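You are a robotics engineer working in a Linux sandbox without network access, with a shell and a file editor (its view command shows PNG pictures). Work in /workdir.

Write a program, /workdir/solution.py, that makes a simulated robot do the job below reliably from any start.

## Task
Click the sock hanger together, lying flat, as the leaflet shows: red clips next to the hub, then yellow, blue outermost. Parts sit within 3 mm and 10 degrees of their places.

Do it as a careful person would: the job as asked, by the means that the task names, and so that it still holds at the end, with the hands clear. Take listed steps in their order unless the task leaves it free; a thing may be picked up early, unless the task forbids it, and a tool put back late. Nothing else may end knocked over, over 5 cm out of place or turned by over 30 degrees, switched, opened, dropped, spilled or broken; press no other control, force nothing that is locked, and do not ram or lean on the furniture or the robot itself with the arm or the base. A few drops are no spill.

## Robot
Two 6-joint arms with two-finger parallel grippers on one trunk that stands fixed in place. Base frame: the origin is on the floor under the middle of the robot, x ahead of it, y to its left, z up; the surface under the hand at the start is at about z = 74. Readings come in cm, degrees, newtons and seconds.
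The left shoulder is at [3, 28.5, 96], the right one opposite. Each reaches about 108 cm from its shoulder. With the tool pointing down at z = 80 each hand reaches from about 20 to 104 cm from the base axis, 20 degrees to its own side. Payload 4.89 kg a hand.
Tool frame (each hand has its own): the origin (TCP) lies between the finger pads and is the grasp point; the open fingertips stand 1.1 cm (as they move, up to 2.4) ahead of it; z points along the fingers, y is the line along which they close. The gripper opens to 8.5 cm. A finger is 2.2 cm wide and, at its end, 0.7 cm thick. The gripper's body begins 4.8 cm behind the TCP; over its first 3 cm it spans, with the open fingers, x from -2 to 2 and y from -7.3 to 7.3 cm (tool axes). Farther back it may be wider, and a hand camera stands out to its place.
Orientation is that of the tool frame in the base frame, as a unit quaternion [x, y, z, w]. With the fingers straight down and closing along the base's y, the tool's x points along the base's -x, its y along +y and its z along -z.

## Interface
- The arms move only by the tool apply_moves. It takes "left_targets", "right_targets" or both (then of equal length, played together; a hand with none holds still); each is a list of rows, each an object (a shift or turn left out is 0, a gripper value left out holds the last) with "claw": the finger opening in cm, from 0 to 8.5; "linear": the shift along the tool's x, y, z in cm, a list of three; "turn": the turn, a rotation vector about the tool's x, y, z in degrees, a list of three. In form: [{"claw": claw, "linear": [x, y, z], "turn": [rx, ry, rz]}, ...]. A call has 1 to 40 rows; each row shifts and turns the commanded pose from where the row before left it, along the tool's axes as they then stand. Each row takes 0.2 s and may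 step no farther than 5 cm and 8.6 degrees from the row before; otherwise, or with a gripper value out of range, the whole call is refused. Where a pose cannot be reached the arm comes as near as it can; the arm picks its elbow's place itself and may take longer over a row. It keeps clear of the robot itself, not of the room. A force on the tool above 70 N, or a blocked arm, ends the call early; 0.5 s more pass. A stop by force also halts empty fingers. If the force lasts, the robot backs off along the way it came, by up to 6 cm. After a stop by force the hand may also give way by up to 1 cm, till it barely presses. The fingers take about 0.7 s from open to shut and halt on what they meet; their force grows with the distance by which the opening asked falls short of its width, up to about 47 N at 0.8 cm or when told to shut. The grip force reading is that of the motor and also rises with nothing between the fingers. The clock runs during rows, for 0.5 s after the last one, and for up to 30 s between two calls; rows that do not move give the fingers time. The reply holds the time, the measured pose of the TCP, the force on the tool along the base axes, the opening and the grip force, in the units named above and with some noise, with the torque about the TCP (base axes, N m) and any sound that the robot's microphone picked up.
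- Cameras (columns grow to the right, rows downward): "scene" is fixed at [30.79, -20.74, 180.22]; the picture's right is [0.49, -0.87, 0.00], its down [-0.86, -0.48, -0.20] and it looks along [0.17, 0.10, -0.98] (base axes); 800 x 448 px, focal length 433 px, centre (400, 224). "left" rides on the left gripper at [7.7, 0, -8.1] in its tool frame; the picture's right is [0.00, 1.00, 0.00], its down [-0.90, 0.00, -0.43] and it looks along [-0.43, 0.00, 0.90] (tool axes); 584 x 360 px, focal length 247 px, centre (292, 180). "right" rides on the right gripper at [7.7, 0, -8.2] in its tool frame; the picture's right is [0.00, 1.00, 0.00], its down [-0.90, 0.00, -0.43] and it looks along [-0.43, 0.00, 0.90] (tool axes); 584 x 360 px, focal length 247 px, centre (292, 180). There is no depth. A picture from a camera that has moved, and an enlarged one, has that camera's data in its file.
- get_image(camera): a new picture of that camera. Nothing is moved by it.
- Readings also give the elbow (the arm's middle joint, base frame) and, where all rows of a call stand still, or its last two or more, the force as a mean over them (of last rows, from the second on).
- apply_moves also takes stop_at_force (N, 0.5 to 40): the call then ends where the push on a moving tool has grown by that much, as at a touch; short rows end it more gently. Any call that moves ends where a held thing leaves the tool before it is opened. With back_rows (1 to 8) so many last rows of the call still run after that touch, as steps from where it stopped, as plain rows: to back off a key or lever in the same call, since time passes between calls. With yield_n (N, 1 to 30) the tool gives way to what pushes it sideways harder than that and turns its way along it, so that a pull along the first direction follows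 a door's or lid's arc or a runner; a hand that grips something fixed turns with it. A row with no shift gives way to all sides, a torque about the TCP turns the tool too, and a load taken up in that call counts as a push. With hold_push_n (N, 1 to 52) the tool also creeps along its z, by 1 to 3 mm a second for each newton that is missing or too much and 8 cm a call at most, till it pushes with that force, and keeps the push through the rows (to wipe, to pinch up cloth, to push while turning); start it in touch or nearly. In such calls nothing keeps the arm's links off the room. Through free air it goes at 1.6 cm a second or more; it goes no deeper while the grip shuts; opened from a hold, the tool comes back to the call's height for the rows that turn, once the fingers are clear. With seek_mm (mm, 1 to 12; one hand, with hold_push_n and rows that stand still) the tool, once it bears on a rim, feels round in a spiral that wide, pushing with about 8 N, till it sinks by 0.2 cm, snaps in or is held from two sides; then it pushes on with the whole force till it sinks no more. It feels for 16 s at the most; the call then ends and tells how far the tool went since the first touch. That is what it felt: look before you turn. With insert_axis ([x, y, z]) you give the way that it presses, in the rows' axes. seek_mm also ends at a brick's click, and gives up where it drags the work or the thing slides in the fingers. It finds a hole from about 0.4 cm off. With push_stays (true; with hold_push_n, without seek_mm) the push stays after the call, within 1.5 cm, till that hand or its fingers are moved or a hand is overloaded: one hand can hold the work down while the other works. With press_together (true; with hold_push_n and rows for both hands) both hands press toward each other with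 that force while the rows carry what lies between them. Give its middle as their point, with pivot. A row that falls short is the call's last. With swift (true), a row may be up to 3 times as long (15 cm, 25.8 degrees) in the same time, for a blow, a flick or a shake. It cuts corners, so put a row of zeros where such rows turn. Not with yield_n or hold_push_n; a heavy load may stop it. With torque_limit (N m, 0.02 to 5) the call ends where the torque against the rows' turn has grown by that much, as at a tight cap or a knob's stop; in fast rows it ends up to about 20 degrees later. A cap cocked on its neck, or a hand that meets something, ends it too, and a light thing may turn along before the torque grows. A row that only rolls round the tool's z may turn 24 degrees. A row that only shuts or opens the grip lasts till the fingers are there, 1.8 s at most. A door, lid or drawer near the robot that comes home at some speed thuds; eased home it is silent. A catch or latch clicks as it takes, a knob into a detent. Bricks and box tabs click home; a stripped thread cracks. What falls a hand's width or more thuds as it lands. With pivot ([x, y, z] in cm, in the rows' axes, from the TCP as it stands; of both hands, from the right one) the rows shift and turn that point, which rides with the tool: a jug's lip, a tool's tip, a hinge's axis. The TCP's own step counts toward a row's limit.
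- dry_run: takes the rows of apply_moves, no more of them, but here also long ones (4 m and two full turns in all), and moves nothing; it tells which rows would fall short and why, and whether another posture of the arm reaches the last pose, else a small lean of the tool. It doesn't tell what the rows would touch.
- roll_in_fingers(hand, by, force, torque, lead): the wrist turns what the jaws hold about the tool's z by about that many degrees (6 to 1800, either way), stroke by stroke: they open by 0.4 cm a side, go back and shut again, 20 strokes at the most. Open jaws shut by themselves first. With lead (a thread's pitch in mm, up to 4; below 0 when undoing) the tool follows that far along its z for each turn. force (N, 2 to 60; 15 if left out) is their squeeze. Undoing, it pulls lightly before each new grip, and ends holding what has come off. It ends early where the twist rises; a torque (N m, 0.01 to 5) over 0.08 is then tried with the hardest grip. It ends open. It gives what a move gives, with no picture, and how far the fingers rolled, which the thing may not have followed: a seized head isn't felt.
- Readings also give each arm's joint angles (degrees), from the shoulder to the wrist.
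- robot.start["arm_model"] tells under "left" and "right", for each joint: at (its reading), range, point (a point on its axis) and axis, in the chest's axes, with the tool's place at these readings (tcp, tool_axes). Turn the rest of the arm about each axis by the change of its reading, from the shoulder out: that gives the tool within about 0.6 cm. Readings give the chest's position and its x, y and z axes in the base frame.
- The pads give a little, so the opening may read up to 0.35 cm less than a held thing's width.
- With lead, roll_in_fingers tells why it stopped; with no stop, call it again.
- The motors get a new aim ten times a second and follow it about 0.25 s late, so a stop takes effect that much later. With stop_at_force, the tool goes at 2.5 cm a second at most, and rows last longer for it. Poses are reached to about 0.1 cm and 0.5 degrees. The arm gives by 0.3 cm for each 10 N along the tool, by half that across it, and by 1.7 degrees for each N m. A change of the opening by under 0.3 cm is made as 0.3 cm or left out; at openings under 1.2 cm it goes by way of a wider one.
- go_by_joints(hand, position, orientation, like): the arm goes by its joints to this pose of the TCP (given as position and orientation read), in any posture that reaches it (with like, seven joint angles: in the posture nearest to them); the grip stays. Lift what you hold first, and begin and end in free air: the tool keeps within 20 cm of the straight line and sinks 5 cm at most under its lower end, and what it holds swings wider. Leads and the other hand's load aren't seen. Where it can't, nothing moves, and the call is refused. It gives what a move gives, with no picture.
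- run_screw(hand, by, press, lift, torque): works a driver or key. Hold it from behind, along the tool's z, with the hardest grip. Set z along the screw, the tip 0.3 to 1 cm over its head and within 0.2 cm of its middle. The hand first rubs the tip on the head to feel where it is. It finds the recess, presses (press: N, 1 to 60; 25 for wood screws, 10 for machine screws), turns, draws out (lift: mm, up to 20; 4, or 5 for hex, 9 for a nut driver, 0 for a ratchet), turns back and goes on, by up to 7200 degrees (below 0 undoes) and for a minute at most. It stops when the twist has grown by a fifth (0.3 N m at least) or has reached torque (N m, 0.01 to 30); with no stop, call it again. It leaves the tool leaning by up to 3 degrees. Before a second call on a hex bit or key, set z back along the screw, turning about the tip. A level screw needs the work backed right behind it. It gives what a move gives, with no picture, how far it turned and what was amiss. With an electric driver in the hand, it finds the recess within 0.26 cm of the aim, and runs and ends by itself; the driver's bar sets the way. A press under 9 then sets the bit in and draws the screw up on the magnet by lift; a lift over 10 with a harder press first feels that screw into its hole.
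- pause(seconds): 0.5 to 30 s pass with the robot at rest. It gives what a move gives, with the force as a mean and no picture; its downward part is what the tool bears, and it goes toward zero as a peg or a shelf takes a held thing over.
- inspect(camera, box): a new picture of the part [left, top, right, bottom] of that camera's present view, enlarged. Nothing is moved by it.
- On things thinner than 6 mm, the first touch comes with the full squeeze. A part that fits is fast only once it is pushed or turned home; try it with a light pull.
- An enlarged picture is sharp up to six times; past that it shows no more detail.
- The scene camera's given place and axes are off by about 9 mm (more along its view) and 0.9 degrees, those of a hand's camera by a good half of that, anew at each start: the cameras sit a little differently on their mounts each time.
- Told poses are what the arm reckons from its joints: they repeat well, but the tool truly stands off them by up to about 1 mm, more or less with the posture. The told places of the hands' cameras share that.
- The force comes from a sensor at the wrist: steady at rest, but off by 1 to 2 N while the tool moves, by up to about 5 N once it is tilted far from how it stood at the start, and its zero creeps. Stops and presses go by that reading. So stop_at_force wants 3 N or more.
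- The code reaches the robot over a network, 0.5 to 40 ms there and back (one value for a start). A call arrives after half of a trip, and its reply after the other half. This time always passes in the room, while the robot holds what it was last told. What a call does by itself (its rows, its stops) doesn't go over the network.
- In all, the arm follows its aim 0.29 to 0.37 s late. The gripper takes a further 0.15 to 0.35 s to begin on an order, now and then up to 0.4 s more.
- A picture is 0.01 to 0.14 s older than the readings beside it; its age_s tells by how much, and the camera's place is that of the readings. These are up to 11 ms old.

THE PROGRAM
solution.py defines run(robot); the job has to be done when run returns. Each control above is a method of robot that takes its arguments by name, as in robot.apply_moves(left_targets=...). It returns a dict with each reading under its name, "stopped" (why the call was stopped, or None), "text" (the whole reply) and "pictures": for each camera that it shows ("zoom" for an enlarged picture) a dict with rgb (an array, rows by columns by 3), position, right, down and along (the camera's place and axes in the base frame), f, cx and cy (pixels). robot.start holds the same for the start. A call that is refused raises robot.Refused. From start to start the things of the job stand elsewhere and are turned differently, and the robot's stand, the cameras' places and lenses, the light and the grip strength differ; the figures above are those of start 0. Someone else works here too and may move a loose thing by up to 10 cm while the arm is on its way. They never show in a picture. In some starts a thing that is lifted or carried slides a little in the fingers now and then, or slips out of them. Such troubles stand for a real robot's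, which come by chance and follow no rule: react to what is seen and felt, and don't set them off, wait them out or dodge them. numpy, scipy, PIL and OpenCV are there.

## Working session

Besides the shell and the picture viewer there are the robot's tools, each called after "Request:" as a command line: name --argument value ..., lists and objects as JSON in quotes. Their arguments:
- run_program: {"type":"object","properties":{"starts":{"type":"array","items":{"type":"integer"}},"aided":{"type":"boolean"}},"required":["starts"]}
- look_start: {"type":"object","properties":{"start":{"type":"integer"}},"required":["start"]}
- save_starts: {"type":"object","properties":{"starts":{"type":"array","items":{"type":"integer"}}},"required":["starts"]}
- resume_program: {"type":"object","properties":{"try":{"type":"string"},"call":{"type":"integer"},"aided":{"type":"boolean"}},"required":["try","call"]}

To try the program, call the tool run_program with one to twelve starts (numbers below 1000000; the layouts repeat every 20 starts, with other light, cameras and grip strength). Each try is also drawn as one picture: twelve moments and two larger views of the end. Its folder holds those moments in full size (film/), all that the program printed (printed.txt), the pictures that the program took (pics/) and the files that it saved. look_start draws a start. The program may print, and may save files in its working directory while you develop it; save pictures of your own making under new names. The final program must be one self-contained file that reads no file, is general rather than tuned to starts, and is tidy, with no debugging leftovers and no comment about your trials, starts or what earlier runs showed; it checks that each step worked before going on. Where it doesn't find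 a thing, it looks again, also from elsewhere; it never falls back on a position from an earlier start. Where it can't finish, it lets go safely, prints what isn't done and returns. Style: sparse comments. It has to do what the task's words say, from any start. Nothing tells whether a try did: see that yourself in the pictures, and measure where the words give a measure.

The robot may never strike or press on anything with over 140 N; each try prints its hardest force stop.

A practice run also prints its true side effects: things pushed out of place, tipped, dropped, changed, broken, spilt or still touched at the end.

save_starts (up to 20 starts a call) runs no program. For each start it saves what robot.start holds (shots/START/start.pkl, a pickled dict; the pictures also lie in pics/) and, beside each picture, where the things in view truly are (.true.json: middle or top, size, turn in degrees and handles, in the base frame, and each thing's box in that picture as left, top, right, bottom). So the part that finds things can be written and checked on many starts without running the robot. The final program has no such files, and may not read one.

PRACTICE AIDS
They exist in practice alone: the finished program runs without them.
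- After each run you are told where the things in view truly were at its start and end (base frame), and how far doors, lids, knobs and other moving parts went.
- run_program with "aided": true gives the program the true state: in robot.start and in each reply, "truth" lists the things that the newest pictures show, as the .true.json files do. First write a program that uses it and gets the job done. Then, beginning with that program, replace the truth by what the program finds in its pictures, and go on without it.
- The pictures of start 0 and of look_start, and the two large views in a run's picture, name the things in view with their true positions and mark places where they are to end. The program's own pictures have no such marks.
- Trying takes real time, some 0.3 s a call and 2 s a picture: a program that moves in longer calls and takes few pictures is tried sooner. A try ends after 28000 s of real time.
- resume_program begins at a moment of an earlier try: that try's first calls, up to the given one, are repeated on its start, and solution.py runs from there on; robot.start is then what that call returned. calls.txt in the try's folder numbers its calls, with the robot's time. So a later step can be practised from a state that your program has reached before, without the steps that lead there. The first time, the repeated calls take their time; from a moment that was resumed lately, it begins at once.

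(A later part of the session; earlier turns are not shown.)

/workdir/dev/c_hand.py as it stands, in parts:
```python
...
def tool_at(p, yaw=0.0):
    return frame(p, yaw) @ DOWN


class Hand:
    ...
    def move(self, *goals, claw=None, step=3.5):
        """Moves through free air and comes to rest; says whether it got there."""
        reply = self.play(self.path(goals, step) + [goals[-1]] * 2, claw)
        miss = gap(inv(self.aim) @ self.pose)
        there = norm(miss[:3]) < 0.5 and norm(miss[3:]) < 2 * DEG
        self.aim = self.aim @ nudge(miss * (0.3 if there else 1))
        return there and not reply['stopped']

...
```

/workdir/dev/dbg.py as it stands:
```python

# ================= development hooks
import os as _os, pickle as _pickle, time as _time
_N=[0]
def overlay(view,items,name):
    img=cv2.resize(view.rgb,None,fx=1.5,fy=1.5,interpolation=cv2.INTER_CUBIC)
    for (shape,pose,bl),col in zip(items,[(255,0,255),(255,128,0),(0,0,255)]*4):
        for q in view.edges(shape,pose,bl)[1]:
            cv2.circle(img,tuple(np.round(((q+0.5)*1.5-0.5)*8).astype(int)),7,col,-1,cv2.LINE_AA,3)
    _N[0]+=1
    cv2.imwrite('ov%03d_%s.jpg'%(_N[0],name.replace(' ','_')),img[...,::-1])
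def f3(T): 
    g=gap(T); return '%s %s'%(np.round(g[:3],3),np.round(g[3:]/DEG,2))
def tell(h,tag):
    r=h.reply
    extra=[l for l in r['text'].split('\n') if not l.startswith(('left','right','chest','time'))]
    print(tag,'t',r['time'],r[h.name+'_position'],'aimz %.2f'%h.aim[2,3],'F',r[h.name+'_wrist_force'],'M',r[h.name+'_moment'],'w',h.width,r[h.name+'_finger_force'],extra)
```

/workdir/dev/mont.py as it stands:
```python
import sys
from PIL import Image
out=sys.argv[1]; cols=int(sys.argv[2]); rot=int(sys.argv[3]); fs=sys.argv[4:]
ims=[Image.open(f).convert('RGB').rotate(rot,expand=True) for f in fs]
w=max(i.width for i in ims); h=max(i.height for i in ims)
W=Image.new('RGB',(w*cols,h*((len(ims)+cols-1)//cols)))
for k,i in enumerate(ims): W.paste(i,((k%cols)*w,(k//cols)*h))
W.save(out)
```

```bash
cd /workdir/runs/007_start3; grep -E "stopped|heard" printed.txt | cut -c1-520; python3 ../../dev/mont.py /tmp/m.png 2 0 ov007* ov009* ov013* ov016* ov019* ov020*; sed -n 8,24p calls.txt
```

```text
set t 31.9 [48.06, 3.92, 77.69] aimz 77.69 F [0.3, 0.1, 0.2] M [-0.06, 0.02, 0.0] w 0.8 19.9 ["stopped in row 1 (left hand): the force on the tool changed by as much as was asked; the commanded pose now lies on the row's line, as far along as the tool got"]
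up t 44.7 [45.19, 40.86, 81.48] aimz 81.48 F [-0.3, 0.2, -0.4] M [-0.06, -0.06, 0.0] w 0.0 38.8 ['stopped in row 5 (left hand): the held thing left the tool; the commanded pose is now the measured one']
  dz -0.05 t 135.9 [50.15, 4.85, 77.04] aimz 75.86 F [-4.4, 1.9, 29.1] M [-0.03, 0.23, -0.01] w 2.27 49.8 ['heard: snap']
8 18.9 s apply_moves
9 18.9 s inspect
10 20.8 s apply_moves
11 20.8 s inspect
12 22.5 s apply_moves
13 24.6 s apply_moves
14 26.8 s apply_moves
15 28.4 s apply_moves
16 31.1 s apply_moves
17 31.9 s apply_moves
18 33.8 s apply_moves
19 37.8 s apply_moves
20 37.8 s inspect
21 39.5 s apply_moves
22 41.7 s apply_moves
23 43.5 s apply_moves
24 44.7 s apply_moves
```

View /tmp/m.png

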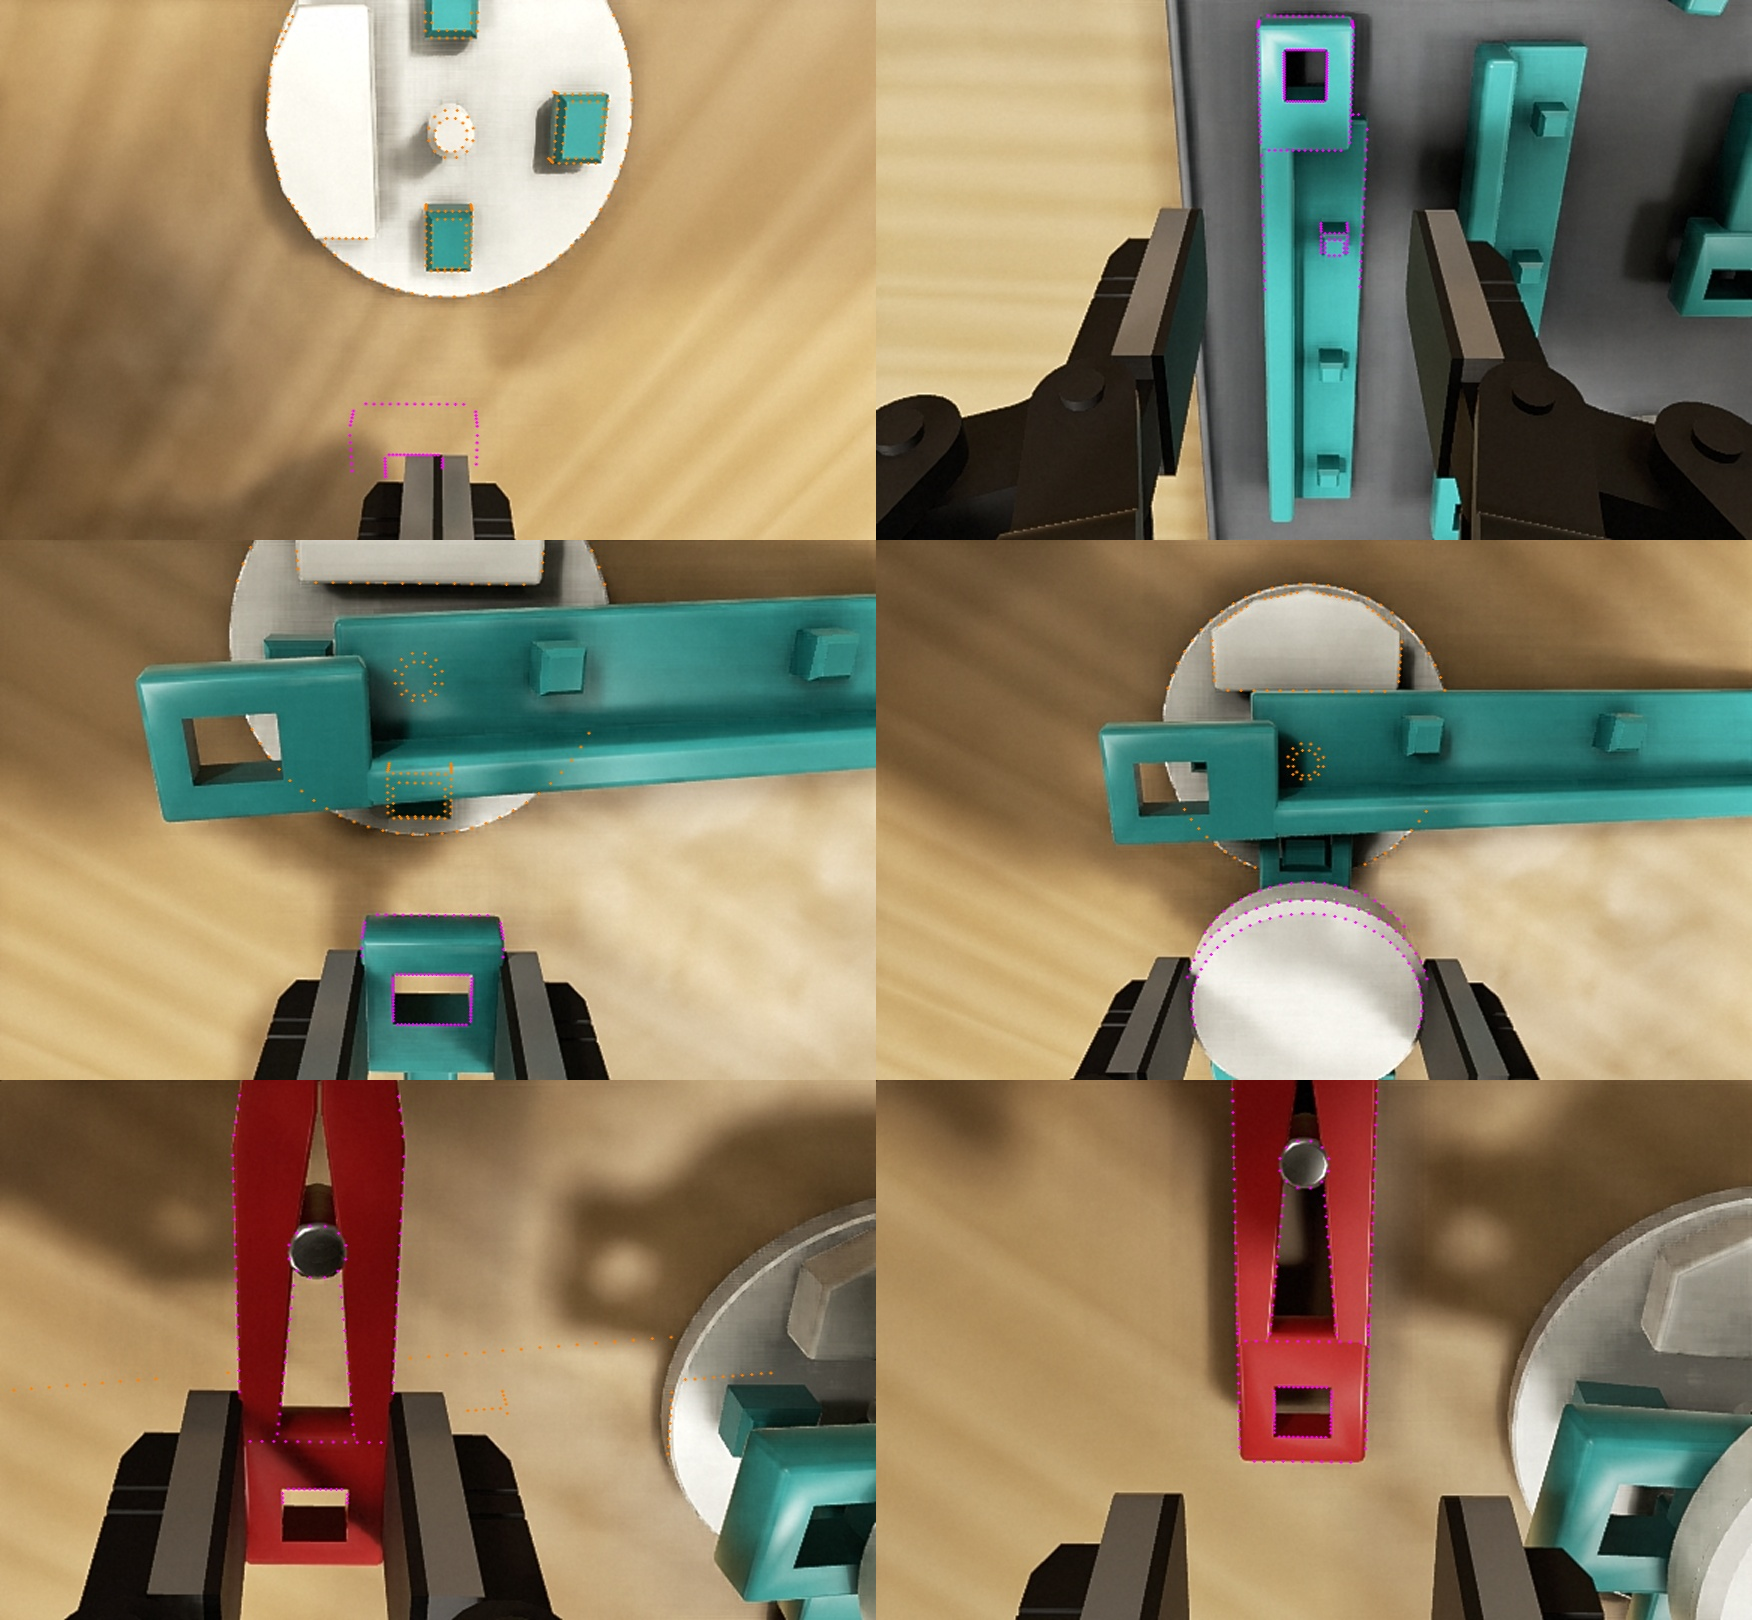

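```bash
cd /workdir/runs/007_start3; python3 ../../dev/mont.py /tmp/m.png 2 0 ov010* ov011*; grep -n -B1 -A3 "pick left arm" printed.txt | cut -c1-200; sed -n 48,62p calls.txt
```

```text
37-after 0.32222222222222224 [ 0.199 -0.848  0.   ] [ 0.01 -0.   -0.14]
38:pick left arm 0.9528301886792453 212 [-0.176 -0.026 -0.037] [-0.15  0.35  0.04]
39-down t 81.3 [57.59, 46.26, 77.52] aimz 77.50 F [0.1, -0.1, 0.3] M [0.0, 0.0, 0.02] w 3.6 0.0 []
40-shut t 83.1 [57.58, 46.25, 77.53] aimz 77.50 F [0.3, 0.4, 0.2] M [-0.07, 0.05, 0.0] w 2.24 49.8 []
41-up t 84.7 [57.48, 46.2, 81.45] aimz 81.49 F [0.2, -0.1, -0.7] M [0.01, 0.03, -0.02] w 2.24 50.2 []
48 76.5 s apply_moves
49 77.5 s apply_moves
50 77.5 s inspect
51 79.1 s apply_moves
52 81.3 s apply_moves
53 83.1 s apply_moves
54 84.7 s apply_moves
55 88.7 s apply_moves
56 88.7 s inspect
57 90.7 s apply_moves
58 91.4 s apply_moves
59 92.2 s apply_moves
60 93.0 s apply_moves
61 93.8 s apply_moves
62 94.6 s apply_moves
```

View /tmp/m.png

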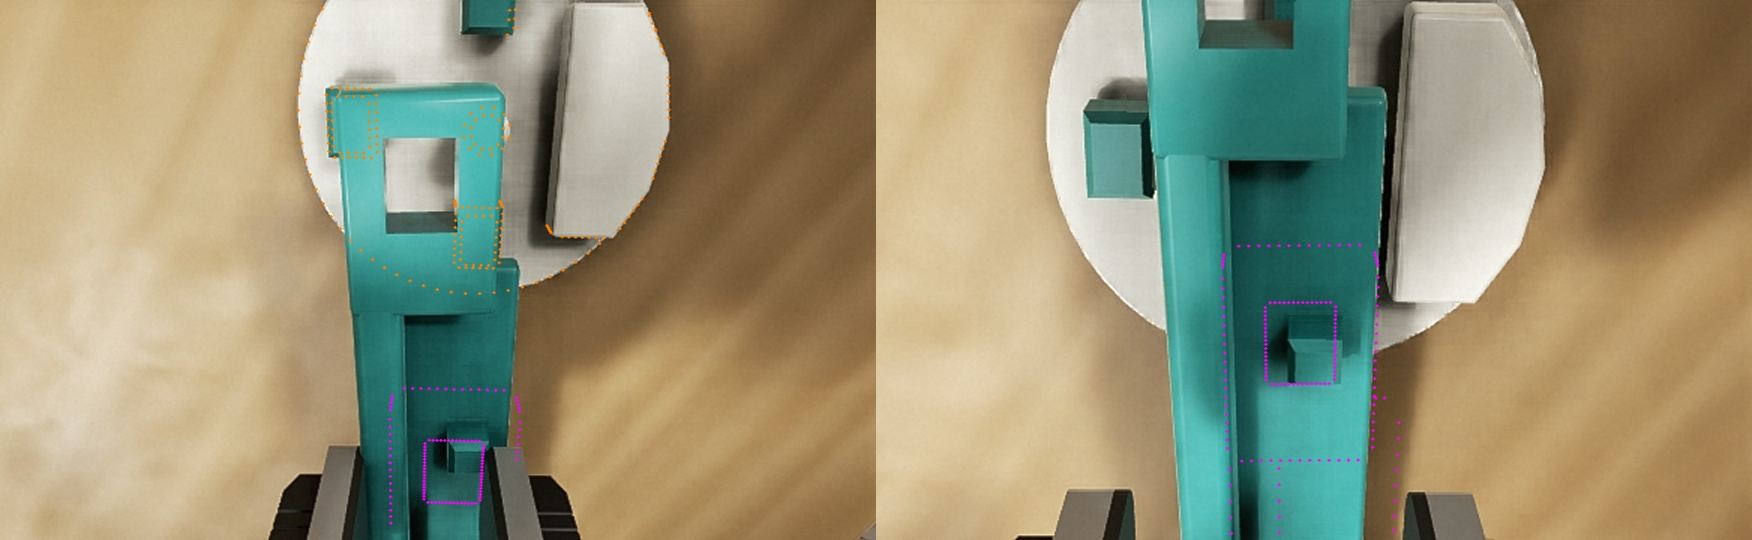

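```bash
cd /workdir; cat > dev/e6.py <<'E'
def run(robot):
    L,R=Hand(robot,'left'),Hand(robot,'right'); out=[]; truth={}
    for h,y in ((R,-22),(L,22)):
        for x in (66,42):
            h.move(tool_at((x,y,108)),step=4.5)
            r=robot.get_image(camera=h.name); out.append((h.name,r['pictures'][h.name],h.pose))
            for t in r['truth']: truth[(t['name'],tuple(t['centre']))]=t
    _pickle.dump((out,list(truth.values())),open('survey.pkl','wb'))
E
cat dev/a_geom.py dev/b_vis.py dev/c_hand.py dev/dbg.py dev/e6.py > solution.py
```

```text
(no output)
```

Request:
run_program --starts '[0,1,2,4,5,7,8,9,11,16,17,18]' --aided true

```text
start 0: the program ran to its end; ended at 9 s after 8 calls; force stops 0; side effects: none; picture: runs/008_start0/film.png
truly, at the start (base frame, cm): hanger hub middle [60.3, -6.0, 75.0], turned -111.0 degrees; left hanger arm middle [57.4, 31.4, 75.2], turned 7.0 degrees; right hanger arm middle [57.7, 26.0, 75.2], turned 7.0 degrees; hanger hook middle [64.5, 20.9, 75.2], turned -83.0 degrees; hub cover middle [51.1, 19.4, 75.0], turned -83.0 degrees; red sock clip middle [64.3, -32.1, 75.1], turned -85.0 degrees; yellow sock clip middle [52.1, -43.5, 75.1], turned -85.0 degrees; blue sock clip middle [51.7, -38.4, 75.1], turned -85.0 degrees; red sock clip middle [65.1, -42.5, 75.1], turned -85.0 degrees; yellow sock clip middle [51.3, -33.2, 75.1], turned -85.0 degrees; blue sock clip middle [64.7, -37.3, 75.1], turned -85.0 degrees; grey clip tray middle [57.0, -37.9, 74.5], turned -85.0 degrees; grey arm tray middle [57.9, 25.5, 74.5], turned -83.0 degrees; sock hanger leaflet middle [89.4, -2.8, 87.3], turned -85.0 degrees
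truly, at the end (base frame, cm): hanger hub middle [60.3, -6.0, 75.0], turned -111.0 degrees; left hanger arm middle [57.4, 31.4, 75.2], turned 7.0 degrees; right hanger arm middle [57.7, 26.0, 75.2], turned 7.0 degrees; hanger hook middle [64.5, 20.9, 75.2], turned -83.0 degrees; hub cover middle [51.1, 19.4, 75.0], turned -83.0 degrees; red sock clip middle [64.3, -32.1, 75.1], turned -85.0 degrees; yellow sock clip middle [52.1, -43.5, 75.1], turned -85.0 degrees; blue sock clip middle [51.7, -38.4, 75.1], turned -85.0 degrees; red sock clip middle [65.1, -42.5, 75.1], turned -85.0 degrees; yellow sock clip middle [51.3, -33.2, 75.1], turned -85.0 degrees; blue sock clip middle [64.7, -37.3, 75.1], turned -85.0 degrees; grey arm tray middle [57.9, 25.5, 74.5], turned -83.0 degrees; grey clip tray middle [57.0, -37.9, 74.5], turned -85.0 degrees

start 1: the program ran to its end; ended at 10 s after 8 calls; force stops 0; side effects: none; picture: runs/008_start1/film.png
truly, at the start (base frame, cm): hanger hub middle [63.8, 1.7, 75.0], turned -76.0 degrees; left hanger arm middle [63.1, 35.8, 75.2], turned -6.0 degrees; right hanger arm middle [62.1, 30.5, 75.2], turned -6.0 degrees; hanger hook middle [67.6, 24.0, 75.2], turned -96.0 degrees; hub cover middle [54.2, 25.6, 75.0], turned -96.0 degrees; red sock clip middle [69.3, -27.9, 75.1], turned -95.0 degrees; yellow sock clip middle [55.4, -37.1, 75.1], turned -95.0 degrees; blue sock clip middle [55.9, -31.9, 75.1], turned -95.0 degrees; red sock clip middle [68.4, -38.3, 75.1], turned -95.0 degrees; yellow sock clip middle [56.4, -26.7, 75.1], turned -95.0 degrees; blue sock clip middle [68.9, -33.1, 75.1], turned -95.0 degrees; grey clip tray middle [61.2, -32.4, 74.5], turned -95.0 degrees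; grey arm tray middle [62.3, 29.9, 74.5], turned -96.0 degrees; sock hanger leaflet middle [89.3, -4.7, 87.3], turned -90.0 degrees
truly, at the end (base frame, cm): hanger hub middle [63.8, 1.7, 75.0], turned -76.0 degrees; left hanger arm middle [63.1, 35.8, 75.2], turned -6.0 degrees; right hanger arm middle [62.1, 30.5, 75.2], turned -6.0 degrees; hanger hook middle [67.6, 24.0, 75.2], turned -96.0 degrees; hub cover middle [54.2, 25.6, 75.0], turned -96.0 degrees; red sock clip middle [69.3, -27.9, 75.1], turned -95.0 degrees; yellow sock clip middle [55.4, -37.1, 75.1], turned -95.0 degrees; blue sock clip middle [55.9, -31.9, 75.1], turned -95.0 degrees; red sock clip middle [68.4, -38.3, 75.1], turned -95.0 degrees; yellow sock clip middle [56.4, -26.7, 75.1], turned -95.0 degrees; blue sock clip middle [68.9, -33.1, 75.1], turned -95.0 degrees; grey arm tray middle [62.3, 29.9, 74.5], turned -96.0 degrees; grey clip tray middle [61.2, -32.4, 74.5], turned -95.0 degrees

start 2: the program ran to its end; ended at 9 s after 8 calls; force stops 0; side effects: none; picture: runs/008_start2/film.png
truly, at the start (base frame, cm): hanger hub middle [49.7, 11.0, 75.0], turned -77.0 degrees; left hanger arm middle [45.2, 45.7, 75.2], turned 2.0 degrees; right hanger arm middle [44.9, 40.3, 75.2], turned 2.0 degrees; hanger hook middle [51.3, 34.6, 75.2], turned -88.0 degrees; hub cover middle [37.8, 34.3, 75.0], turned -88.0 degrees; red sock clip middle [52.7, -19.3, 75.1], turned -93.0 degrees; yellow sock clip middle [39.2, -29.0, 75.1], turned -93.0 degrees; blue sock clip middle [39.5, -23.8, 75.1], turned -93.0 degrees; red sock clip middle [52.2, -29.7, 75.1], turned -93.0 degrees; yellow sock clip middle [39.7, -18.6, 75.1], turned -93.0 degrees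; blue sock clip middle [52.5, -24.5, 75.1], turned -93.0 degrees; grey clip tray middle [44.7, -24.1, 74.5], turned -93.0 degrees; sock hanger leaflet middle [75.6, 6.3, 87.3], turned -81.0 degrees; grey arm tray middle [45.2, 39.7, 74.5], turned -88.0 degrees
truly, at the end (base frame, cm): hanger hub middle [49.7, 11.0, 75.0], turned -77.0 degrees; left hanger arm middle [45.2, 45.7, 75.2], turned 2.0 degrees; right hanger arm middle [44.9, 40.3, 75.2], turned 2.0 degrees; hanger hook middle [51.3, 34.6, 75.2], turned -88.0 degrees; hub cover middle [37.8, 34.3, 75.0], turned -88.0 degrees; red sock clip middle [52.7, -19.3, 75.1], turned -93.0 degrees; yellow sock clip middle [39.2, -29.0, 75.1], turned -93.0 degrees; blue sock clip middle [39.5, -23.8, 75.1], turned -93.0 degrees; red sock clip middle [52.2, -29.7, 75.1], turned -93.0 degrees; yellow sock clip middle [39.7, -18.6, 75.1], turned -93.0 degrees; blue sock clip middle [52.5, -24.5, 75.1], turned -93.0 degrees; grey clip tray middle [44.7, -24.1, 74.5], turned -93.0 degrees; grey arm tray middle [45.2, 39.7, 74.5], turned -88.0 degrees; sock hanger leaflet middle [75.6, 6.3, 87.3], turned -81.0 degrees

start 4: the program ran to its end; ended at 9 s after 8 calls; force stops 0; side effects: none; picture: runs/008_start4/film.png
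truly, at the start (base frame, cm): hanger hub middle [63.5, 6.3, 75.0], turned -87.0 degrees; left hanger arm middle [65.5, 46.2, 75.2], turned -2.0 degrees; right hanger arm middle [65.0, 40.8, 75.2], turned -2.0 degrees; hanger hook middle [71.0, 34.8, 75.2], turned -92.0 degrees; hub cover middle [57.5, 35.2, 75.0], turned -92.0 degrees; red sock clip middle [69.7, -17.9, 75.1], turned -92.0 degrees; yellow sock clip middle [56.3, -27.7, 75.1], turned -92.0 degrees; blue sock clip middle [56.5, -22.5, 75.1], turned -92.0 degrees; red sock clip middle [69.3, -28.3, 75.1], turned -92.0 degrees; yellow sock clip middle [56.8, -17.3, 75.1], turned -92.0 degrees; blue sock clip middle [69.5, -23.1, 75.1], turned -92.0 degrees; grey arm tray middle [65.2, 40.2, 74.5], turned -92.0 degrees; grey clip tray middle [61.8, -22.7, 74.5], turned -92.0 degrees; sock hanger leaflet middle [93.6, 2.3, 87.3], turned -74.0 degrees
truly, at the end (base frame, cm): hanger hub middle [63.5, 6.3, 75.0], turned -87.0 degrees; left hanger arm middle [65.5, 46.2, 75.2], turned -2.0 degrees; right hanger arm middle [65.0, 40.8, 75.2], turned -2.0 degrees; hanger hook middle [71.0, 34.8, 75.2], turned -92.0 degrees; hub cover middle [57.5, 35.2, 75.0], turned -92.0 degrees; red sock clip middle [69.7, -17.9, 75.1], turned -92.0 degrees; yellow sock clip middle [56.3, -27.7, 75.1], turned -92.0 degrees; blue sock clip middle [56.5, -22.5, 75.1], turned -92.0 degrees; red sock clip middle [69.3, -28.3, 75.1], turned -92.0 degrees; yellow sock clip middle [56.8, -17.3, 75.1], turned -92.0 degrees; blue sock clip middle [69.5, -23.1, 75.1], turned -92.0 degrees; grey clip tray middle [61.8, -22.7, 74.5], turned -92.0 degrees; grey arm tray middle [65.2, 40.2, 74.5], turned -92.0 degrees

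start 5: the program ran to its end; ended at 9 s after 8 calls; force stops 0; side effects: none; picture: runs/008_start5/film.png
truly, at the start (base frame, cm): hanger hub middle [65.9, 0.1, 75.0], turned -104.0 degrees; left hanger arm middle [60.8, 36.0, 75.2], turned 3.0 degrees; right hanger arm middle [60.7, 30.6, 75.2], turned 3.0 degrees; hanger hook middle [67.1, 25.1, 75.2], turned -87.0 degrees; hub cover middle [53.7, 24.5, 75.0], turned -87.0 degrees; red sock clip middle [67.5, -29.0, 75.1], turned -90.0 degrees; yellow sock clip middle [54.5, -39.4, 75.1], turned -90.0 degrees; blue sock clip middle [54.5, -34.2, 75.1], turned -90.0 degrees; red sock clip middle [67.5, -39.4, 75.1], turned -90.0 degrees; yellow sock clip middle [54.5, -29.0, 75.1], turned -90.0 degrees; blue sock clip middle [67.5, -34.2, 75.1], turned -90.0 degrees; grey clip tray middle [59.8, -34.2, 74.5], turned -90.0 degrees; grey arm tray middle [60.9, 30.1, 74.5], turned -87.0 degrees; sock hanger leaflet middle [86.2, -4.0, 87.3], turned -89.0 degrees
truly, at the end (base frame, cm): hanger hub middle [65.9, 0.1, 75.0], turned -104.0 degrees; left hanger arm middle [60.8, 36.0, 75.2], turned 3.0 degrees; right hanger arm middle [60.7, 30.6, 75.2], turned 3.0 degrees; hanger hook middle [67.1, 25.1, 75.2], turned -87.0 degrees; hub cover middle [53.7, 24.5, 75.0], turned -87.0 degrees; red sock clip middle [67.5, -29.0, 75.1], turned -90.0 degrees; yellow sock clip middle [54.5, -39.4, 75.1], turned -90.0 degrees; blue sock clip middle [54.5, -34.2, 75.1], turned -90.0 degrees; red sock clip middle [67.5, -39.4, 75.1], turned -90.0 degrees; yellow sock clip middle [54.5, -29.0, 75.1], turned -90.0 degrees; blue sock clip middle [67.5, -34.2, 75.1], turned -90.0 degrees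; grey arm tray middle [60.9, 30.1, 74.5], turned -87.0 degrees; grey clip tray middle [59.8, -34.2, 74.5], turned -90.0 degrees

start 7: the program ran to its end; ended at 8 s after 8 calls; force stops 0; side effects: none; picture: runs/008_start7/film.png
truly, at the start (base frame, cm): hanger hub middle [46.9, 2.3, 75.0], turned -110.0 degrees; left hanger arm middle [45.3, 41.2, 75.2], turned -3.0 degrees; right hanger arm middle [44.7, 35.8, 75.2], turned -3.0 degrees; hanger hook middle [50.5, 29.6, 75.2], turned -93.0 degrees; hub cover middle [37.1, 30.4, 75.0], turned -93.0 degrees; red sock clip middle [55.8, -21.5, 75.1], turned -82.0 degrees; yellow sock clip middle [44.3, -33.6, 75.1], turned -82.0 degrees; blue sock clip middle [43.6, -28.4, 75.1], turned -82.0 degrees; red sock clip middle [57.2, -31.8, 75.1], turned -82.0 degrees; yellow sock clip middle [42.9, -23.3, 75.1], turned -82.0 degrees; blue sock clip middle [56.5, -26.7, 75.1], turned -82.0 degrees; sock hanger leaflet middle [71.3, 7.4, 87.3], turned -89.0 degrees; grey clip tray middle [48.8, -27.7, 74.5], turned -82.0 degrees; grey arm tray middle [44.8, 35.2, 74.5], turned -93.0 degrees
truly, at the end (base frame, cm): hanger hub middle [46.9, 2.3, 75.0], turned -110.0 degrees; left hanger arm middle [45.3, 41.2, 75.2], turned -3.0 degrees; right hanger arm middle [44.7, 35.8, 75.2], turned -3.0 degrees; hanger hook middle [50.5, 29.6, 75.2], turned -93.0 degrees; hub cover middle [37.1, 30.4, 75.0], turned -93.0 degrees; red sock clip middle [55.8, -21.5, 75.1], turned -82.0 degrees; yellow sock clip middle [44.3, -33.6, 75.1], turned -82.0 degrees; blue sock clip middle [43.6, -28.4, 75.1], turned -82.0 degrees; red sock clip middle [57.2, -31.8, 75.1], turned -82.0 degrees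; yellow sock clip middle [42.9, -23.3, 75.1], turned -82.0 degrees; blue sock clip middle [56.5, -26.7, 75.1], turned -82.0 degrees; grey clip tray middle [48.8, -27.7, 74.5], turned -82.0 degrees; grey arm tray middle [44.8, 35.2, 74.5], turned -93.0 degrees; sock hanger leaflet middle [71.3, 7.4, 87.3], turned -89.0 degrees

start 8: the program ran to its end; ended at 9 s after 8 calls; force stops 0; side effects: none; picture: runs/008_start8/film.png
truly, at the start (base frame, cm): hanger hub middle [60.7, -8.9, 75.0], turned -95.0 degrees; left hanger arm middle [55.9, 31.3, 75.2], turned 5.0 degrees; right hanger arm middle [56.0, 25.9, 75.2], turned 5.0 degrees; hanger hook middle [63.2, 19.9, 75.2], turned 88.0 degrees; hub cover middle [49.2, 19.5, 75.0], turned -85.0 degrees; red sock clip middle [63.9, -34.0, 75.1], turned -92.0 degrees; yellow sock clip middle [50.6, -44.0, 75.1], turned -92.0 degrees; blue sock clip middle [50.7, -38.8, 75.1], turned -92.0 degrees; red sock clip middle [63.6, -44.4, 75.1], turned -92.0 degrees; yellow sock clip middle [50.9, -33.6, 75.1], turned -92.0 degrees; blue sock clip middle [63.7, -39.2, 75.1], turned -92.0 degrees; grey clip tray middle [56.0, -39.0, 74.5], turned -92.0 degrees; grey arm tray middle [56.3, 25.3, 74.5], turned -85.0 degrees; sock hanger leaflet middle [86.0, -0.9, 87.3], turned -84.0 degrees
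truly, at the end (base frame, cm): hanger hub middle [60.7, -8.9, 75.0], turned -95.0 degrees; left hanger arm middle [55.9, 31.3, 75.2], turned 5.0 degrees; right hanger arm middle [56.0, 25.9, 75.2], turned 5.0 degrees; hanger hook middle [63.2, 19.9, 75.2], turned 88.0 degrees; hub cover middle [49.2, 19.5, 75.0], turned -85.0 degrees; red sock clip middle [63.9, -34.0, 75.1], turned -92.0 degrees; yellow sock clip middle [50.6, -44.0, 75.1], turned -92.0 degrees; blue sock clip middle [50.7, -38.8, 75.1], turned -92.0 degrees; red sock clip middle [63.6, -44.4, 75.1], turned -92.0 degrees; yellow sock clip middle [50.9, -33.6, 75.1], turned -92.0 degrees; blue sock clip middle [63.7, -39.2, 75.1], turned -92.0 degrees; grey arm tray middle [56.3, 25.3, 74.5], turned -85.0 degrees; grey clip tray middle [56.0, -39.0, 74.5], turned -92.0 degrees

start 9: the program ran to its end; ended at 9 s after 8 calls; force stops 0; side effects: none; picture: runs/008_start9/film.png
truly, at the start (base frame, cm): hanger hub middle [64.1, -2.0, 75.0], turned -94.0 degrees; left hanger arm middle [61.6, 36.1, 75.2], turned 12.0 degrees; right hanger arm middle [62.3, 30.8, 75.2], turned 12.0 degrees; hanger hook middle [69.5, 26.3, 75.2], turned -78.0 degrees; hub cover middle [56.3, 23.6, 75.0], turned -78.0 degrees; red sock clip middle [68.1, -28.4, 75.1], turned -88.0 degrees; yellow sock clip middle [55.5, -39.2, 75.1], turned -88.0 degrees; blue sock clip middle [55.3, -34.0, 75.1], turned -88.0 degrees; red sock clip middle [68.4, -38.8, 75.1], turned -88.0 degrees; yellow sock clip middle [55.1, -28.9, 75.1], turned -88.0 degrees; blue sock clip middle [68.3, -33.6, 75.1], turned -88.0 degrees; grey arm tray middle [62.6, 30.3, 74.5], turned -78.0 degrees; grey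 clip tray middle [60.6, -33.9, 74.5], turned -88.0 degrees; sock hanger leaflet middle [92.1, 1.3, 87.3], turned -85.0 degrees
truly, at the end (base frame, cm): hanger hub middle [64.1, -2.0, 75.0], turned -94.0 degrees; left hanger arm middle [61.6, 36.1, 75.2], turned 12.0 degrees; right hanger arm middle [62.3, 30.8, 75.2], turned 12.0 degrees; hanger hook middle [69.5, 26.3, 75.2], turned -78.0 degrees; hub cover middle [56.3, 23.6, 75.0], turned -78.0 degrees; red sock clip middle [68.1, -28.4, 75.1], turned -88.0 degrees; yellow sock clip middle [55.5, -39.2, 75.1], turned -88.0 degrees; blue sock clip middle [55.3, -34.0, 75.1], turned -88.0 degrees; red sock clip middle [68.4, -38.8, 75.1], turned -88.0 degrees; yellow sock clip middle [55.1, -28.9, 75.1], turned -88.0 degrees; blue sock clip middle [68.3, -33.6, 75.1], turned -88.0 degrees; grey clip tray middle [60.6, -33.9, 74.5], turned -88.0 degrees; grey arm tray middle [62.6, 30.3, 74.5], turned -78.0 degrees

start 11: the program ran to its end; ended at 9 s after 8 calls; force stops 0; side effects: none; picture: runs/008_start11/film.png
truly, at the start (base frame, cm): hanger hub middle [58.0, -7.5, 75.0], turned -103.0 degrees; left hanger arm middle [57.7, 31.1, 75.2], turned 1.0 degrees; right hanger arm middle [57.4, 25.7, 75.2], turned 1.0 degrees; hanger hook middle [63.7, 20.0, 75.2], turned -89.0 degrees; hub cover middle [49.0, 18.7, 75.0], turned -160.0 degrees; red sock clip middle [65.0, -31.6, 75.1], turned -81.0 degrees; yellow sock clip middle [53.9, -43.9, 75.1], turned -81.0 degrees; blue sock clip middle [53.0, -38.8, 75.1], turned -81.0 degrees; red sock clip middle [66.7, -41.9, 75.1], turned -81.0 degrees; yellow sock clip middle [52.2, -33.7, 75.1], turned -81.0 degrees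; blue sock clip middle [65.9, -36.7, 75.1], turned -81.0 degrees; grey arm tray middle [57.6, 25.2, 74.5], turned -89.0 degrees; grey clip tray middle [58.2, -38.0, 74.5], turned -81.0 degrees; sock hanger leaflet middle [86.8, 0.4, 87.3], turned -82.0 degrees
truly, at the end (base frame, cm): hanger hub middle [58.0, -7.5, 75.0], turned -103.0 degrees; left hanger arm middle [57.7, 31.1, 75.2], turned 1.0 degrees; right hanger arm middle [57.4, 25.7, 75.2], turned 1.0 degrees; hanger hook middle [63.7, 20.0, 75.2], turned -89.0 degrees; hub cover middle [49.0, 18.7, 75.0], turned -160.0 degrees; red sock clip middle [65.0, -31.6, 75.1], turned -81.0 degrees; yellow sock clip middle [53.9, -43.9, 75.1], turned -81.0 degrees; blue sock clip middle [53.0, -38.8, 75.1], turned -81.0 degrees; red sock clip middle [66.7, -41.9, 75.1], turned -81.0 degrees; yellow sock clip middle [52.2, -33.7, 75.1], turned -81.0 degrees; blue sock clip middle [65.9, -36.7, 75.1], turned -81.0 degrees; grey arm tray middle [57.6, 25.2, 74.5], turned -89.0 degrees; grey clip tray middle [58.2, -38.0, 74.5], turned -81.0 degrees

start 16: the program ran to its end; ended at 8 s after 8 calls; force stops 0; side effects: none; picture: runs/008_start16/film.png
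truly, at the start (base frame, cm): hanger hub middle [72.6, 9.2, 75.0], turned -113.0 degrees; left hanger arm middle [67.2, 46.2, 75.2], turned 2.0 degrees; right hanger arm middle [66.9, 40.8, 75.2], turned 2.0 degrees; hanger hook middle [73.2, 35.2, 75.2], turned -88.0 degrees; hub cover middle [59.8, 34.9, 75.0], turned -88.0 degrees; red sock clip middle [74.3, -18.7, 75.1], turned -89.0 degrees; yellow sock clip middle [61.4, -29.3, 75.1], turned -89.0 degrees; blue sock clip middle [61.3, -24.1, 75.1], turned -89.0 degrees; red sock clip middle [74.4, -29.1, 75.1], turned -89.0 degrees; yellow sock clip middle [61.3, -18.9, 75.1], turned -89.0 degrees; blue sock clip middle [74.3, -23.9, 75.1], turned -89.0 degrees; grey arm tray middle [67.1, 40.3, 74.5], turned -88.0 degrees; grey clip tray middle [66.6, -24.0, 74.5], turned -89.0 degrees; sock hanger leaflet middle [94.5, 3.0, 87.3], turned -91.0 degrees
truly, at the end (base frame, cm): hanger hub middle [72.6, 9.2, 75.0], turned -113.0 degrees; left hanger arm middle [67.2, 46.2, 75.2], turned 2.0 degrees; right hanger arm middle [66.9, 40.8, 75.2], turned 2.0 degrees; hanger hook middle [73.2, 35.2, 75.2], turned -88.0 degrees; hub cover middle [59.8, 34.9, 75.0], turned -88.0 degrees; red sock clip middle [74.3, -18.7, 75.1], turned -89.0 degrees; yellow sock clip middle [61.4, -29.3, 75.1], turned -89.0 degrees; blue sock clip middle [61.3, -24.1, 75.1], turned -89.0 degrees; red sock clip middle [74.4, -29.1, 75.1], turned -89.0 degrees; yellow sock clip middle [61.3, -18.9, 75.1], turned -89.0 degrees; blue sock clip middle [74.3, -23.9, 75.1], turned -89.0 degrees; grey clip tray middle [66.6, -24.0, 74.5], turned -89.0 degrees

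start 17: the program ran to its end; ended at 9 s after 8 calls; force stops 0; side effects: none; picture: runs/008_start17/film.png
truly, at the start (base frame, cm): hanger hub middle [61.3, 13.2, 75.0], turned -129.0 degrees; left hanger arm middle [59.5, 50.9, 75.2], turned -6.0 degrees; right hanger arm middle [58.5, 45.6, 75.2], turned -6.0 degrees; hanger hook middle [64.0, 39.1, 75.2], turned -96.0 degrees; hub cover middle [50.7, 40.7, 75.0], turned -96.0 degrees; red sock clip middle [62.0, -11.6, 75.1], turned -89.0 degrees; yellow sock clip middle [49.1, -22.1, 75.1], turned -89.0 degrees; blue sock clip middle [49.1, -16.9, 75.1], turned -89.0 degrees; red sock clip middle [62.1, -22.0, 75.1], turned -89.0 degrees; yellow sock clip middle [49.0, -11.8, 75.1], turned -89.0 degrees; blue sock clip middle [62.1, -16.8, 75.1], turned -89.0 degrees; grey clip tray middle [54.4, -16.9, 74.5], turned -89.0 degrees; grey arm tray middle [58.7, 45.0, 74.5], turned -96.0 degrees; sock hanger leaflet middle [83.0, 7.8, 87.3], turned -81.0 degrees
truly, at the end (base frame, cm): hanger hub middle [61.3, 13.2, 75.0], turned -129.0 degrees; left hanger arm middle [59.5, 50.9, 75.2], turned -6.0 degrees; right hanger arm middle [58.5, 45.6, 75.2], turned -6.0 degrees; hanger hook middle [64.0, 39.1, 75.2], turned -96.0 degrees; hub cover middle [50.7, 40.7, 75.0], turned -96.0 degrees; red sock clip middle [62.0, -11.6, 75.1], turned -89.0 degrees; yellow sock clip middle [49.1, -22.1, 75.1], turned -89.0 degrees; blue sock clip middle [49.1, -16.9, 75.1], turned -89.0 degrees; red sock clip middle [62.1, -22.0, 75.1], turned -89.0 degrees; yellow sock clip middle [49.0, -11.8, 75.1], turned -89.0 degrees; blue sock clip middle [62.1, -16.8, 75.1], turned -89.0 degrees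; grey clip tray middle [54.4, -16.9, 74.5], turned -89.0 degrees; grey arm tray middle [58.7, 45.0, 74.5], turned -96.0 degrees

start 18: the program ran to its end; ended at 9 s after 8 calls; force stops 0; side effects: none; picture: runs/008_start18/film.png
truly, at the start (base frame, cm): hanger hub middle [51.9, 0.0, 75.0], turned -86.0 degrees; left hanger arm middle [53.4, 35.9, 75.2], turned 12.0 degrees; right hanger arm middle [48.6, 30.4, 75.2], turned 5.0 degrees; hanger hook middle [55.2, 25.1, 75.2], turned -85.0 degrees; hub cover middle [41.8, 24.0, 75.0], turned -85.0 degrees; red sock clip middle [53.3, -29.1, 75.1], turned -91.0 degrees; yellow sock clip middle [40.1, -39.3, 75.1], turned -91.0 degrees; blue sock clip middle [40.2, -34.1, 75.1], turned -91.0 degrees; red sock clip middle [53.1, -39.5, 75.1], turned -91.0 degrees; yellow sock clip middle [40.3, -28.9, 75.1], turned -91.0 degrees; blue sock clip middle [53.2, -34.3, 75.1], turned -91.0 degrees; grey clip tray middle [45.5, -34.2, 74.5], turned -91.0 degrees; sock hanger leaflet middle [77.7, -8.6, 87.3], turned -80.0 degrees; grey arm tray middle [48.8, 29.8, 74.5], turned -85.0 degrees
truly, at the end (base frame, cm): hanger hub middle [51.9, 0.0, 75.0], turned -86.0 degrees; left hanger arm middle [53.4, 35.9, 75.2], turned 12.0 degrees; right hanger arm middle [48.6, 30.4, 75.2], turned 5.0 degrees; hanger hook middle [55.2, 25.1, 75.2], turned -85.0 degrees; hub cover middle [41.8, 24.0, 75.0], turned -85.0 degrees; red sock clip middle [53.3, -29.1, 75.1], turned -91.0 degrees; yellow sock clip middle [40.1, -39.3, 75.1], turned -91.0 degrees; blue sock clip middle [40.2, -34.1, 75.1], turned -91.0 degrees; red sock clip middle [53.1, -39.5, 75.1], turned -91.0 degrees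; yellow sock clip middle [40.3, -28.9, 75.1], turned -91.0 degrees; blue sock clip middle [53.2, -34.3, 75.1], turned -91.0 degrees; grey arm tray middle [48.8, 29.8, 74.5], turned -85.0 degrees; grey clip tray middle [45.5, -34.2, 74.5], turned -91.0 degrees
```

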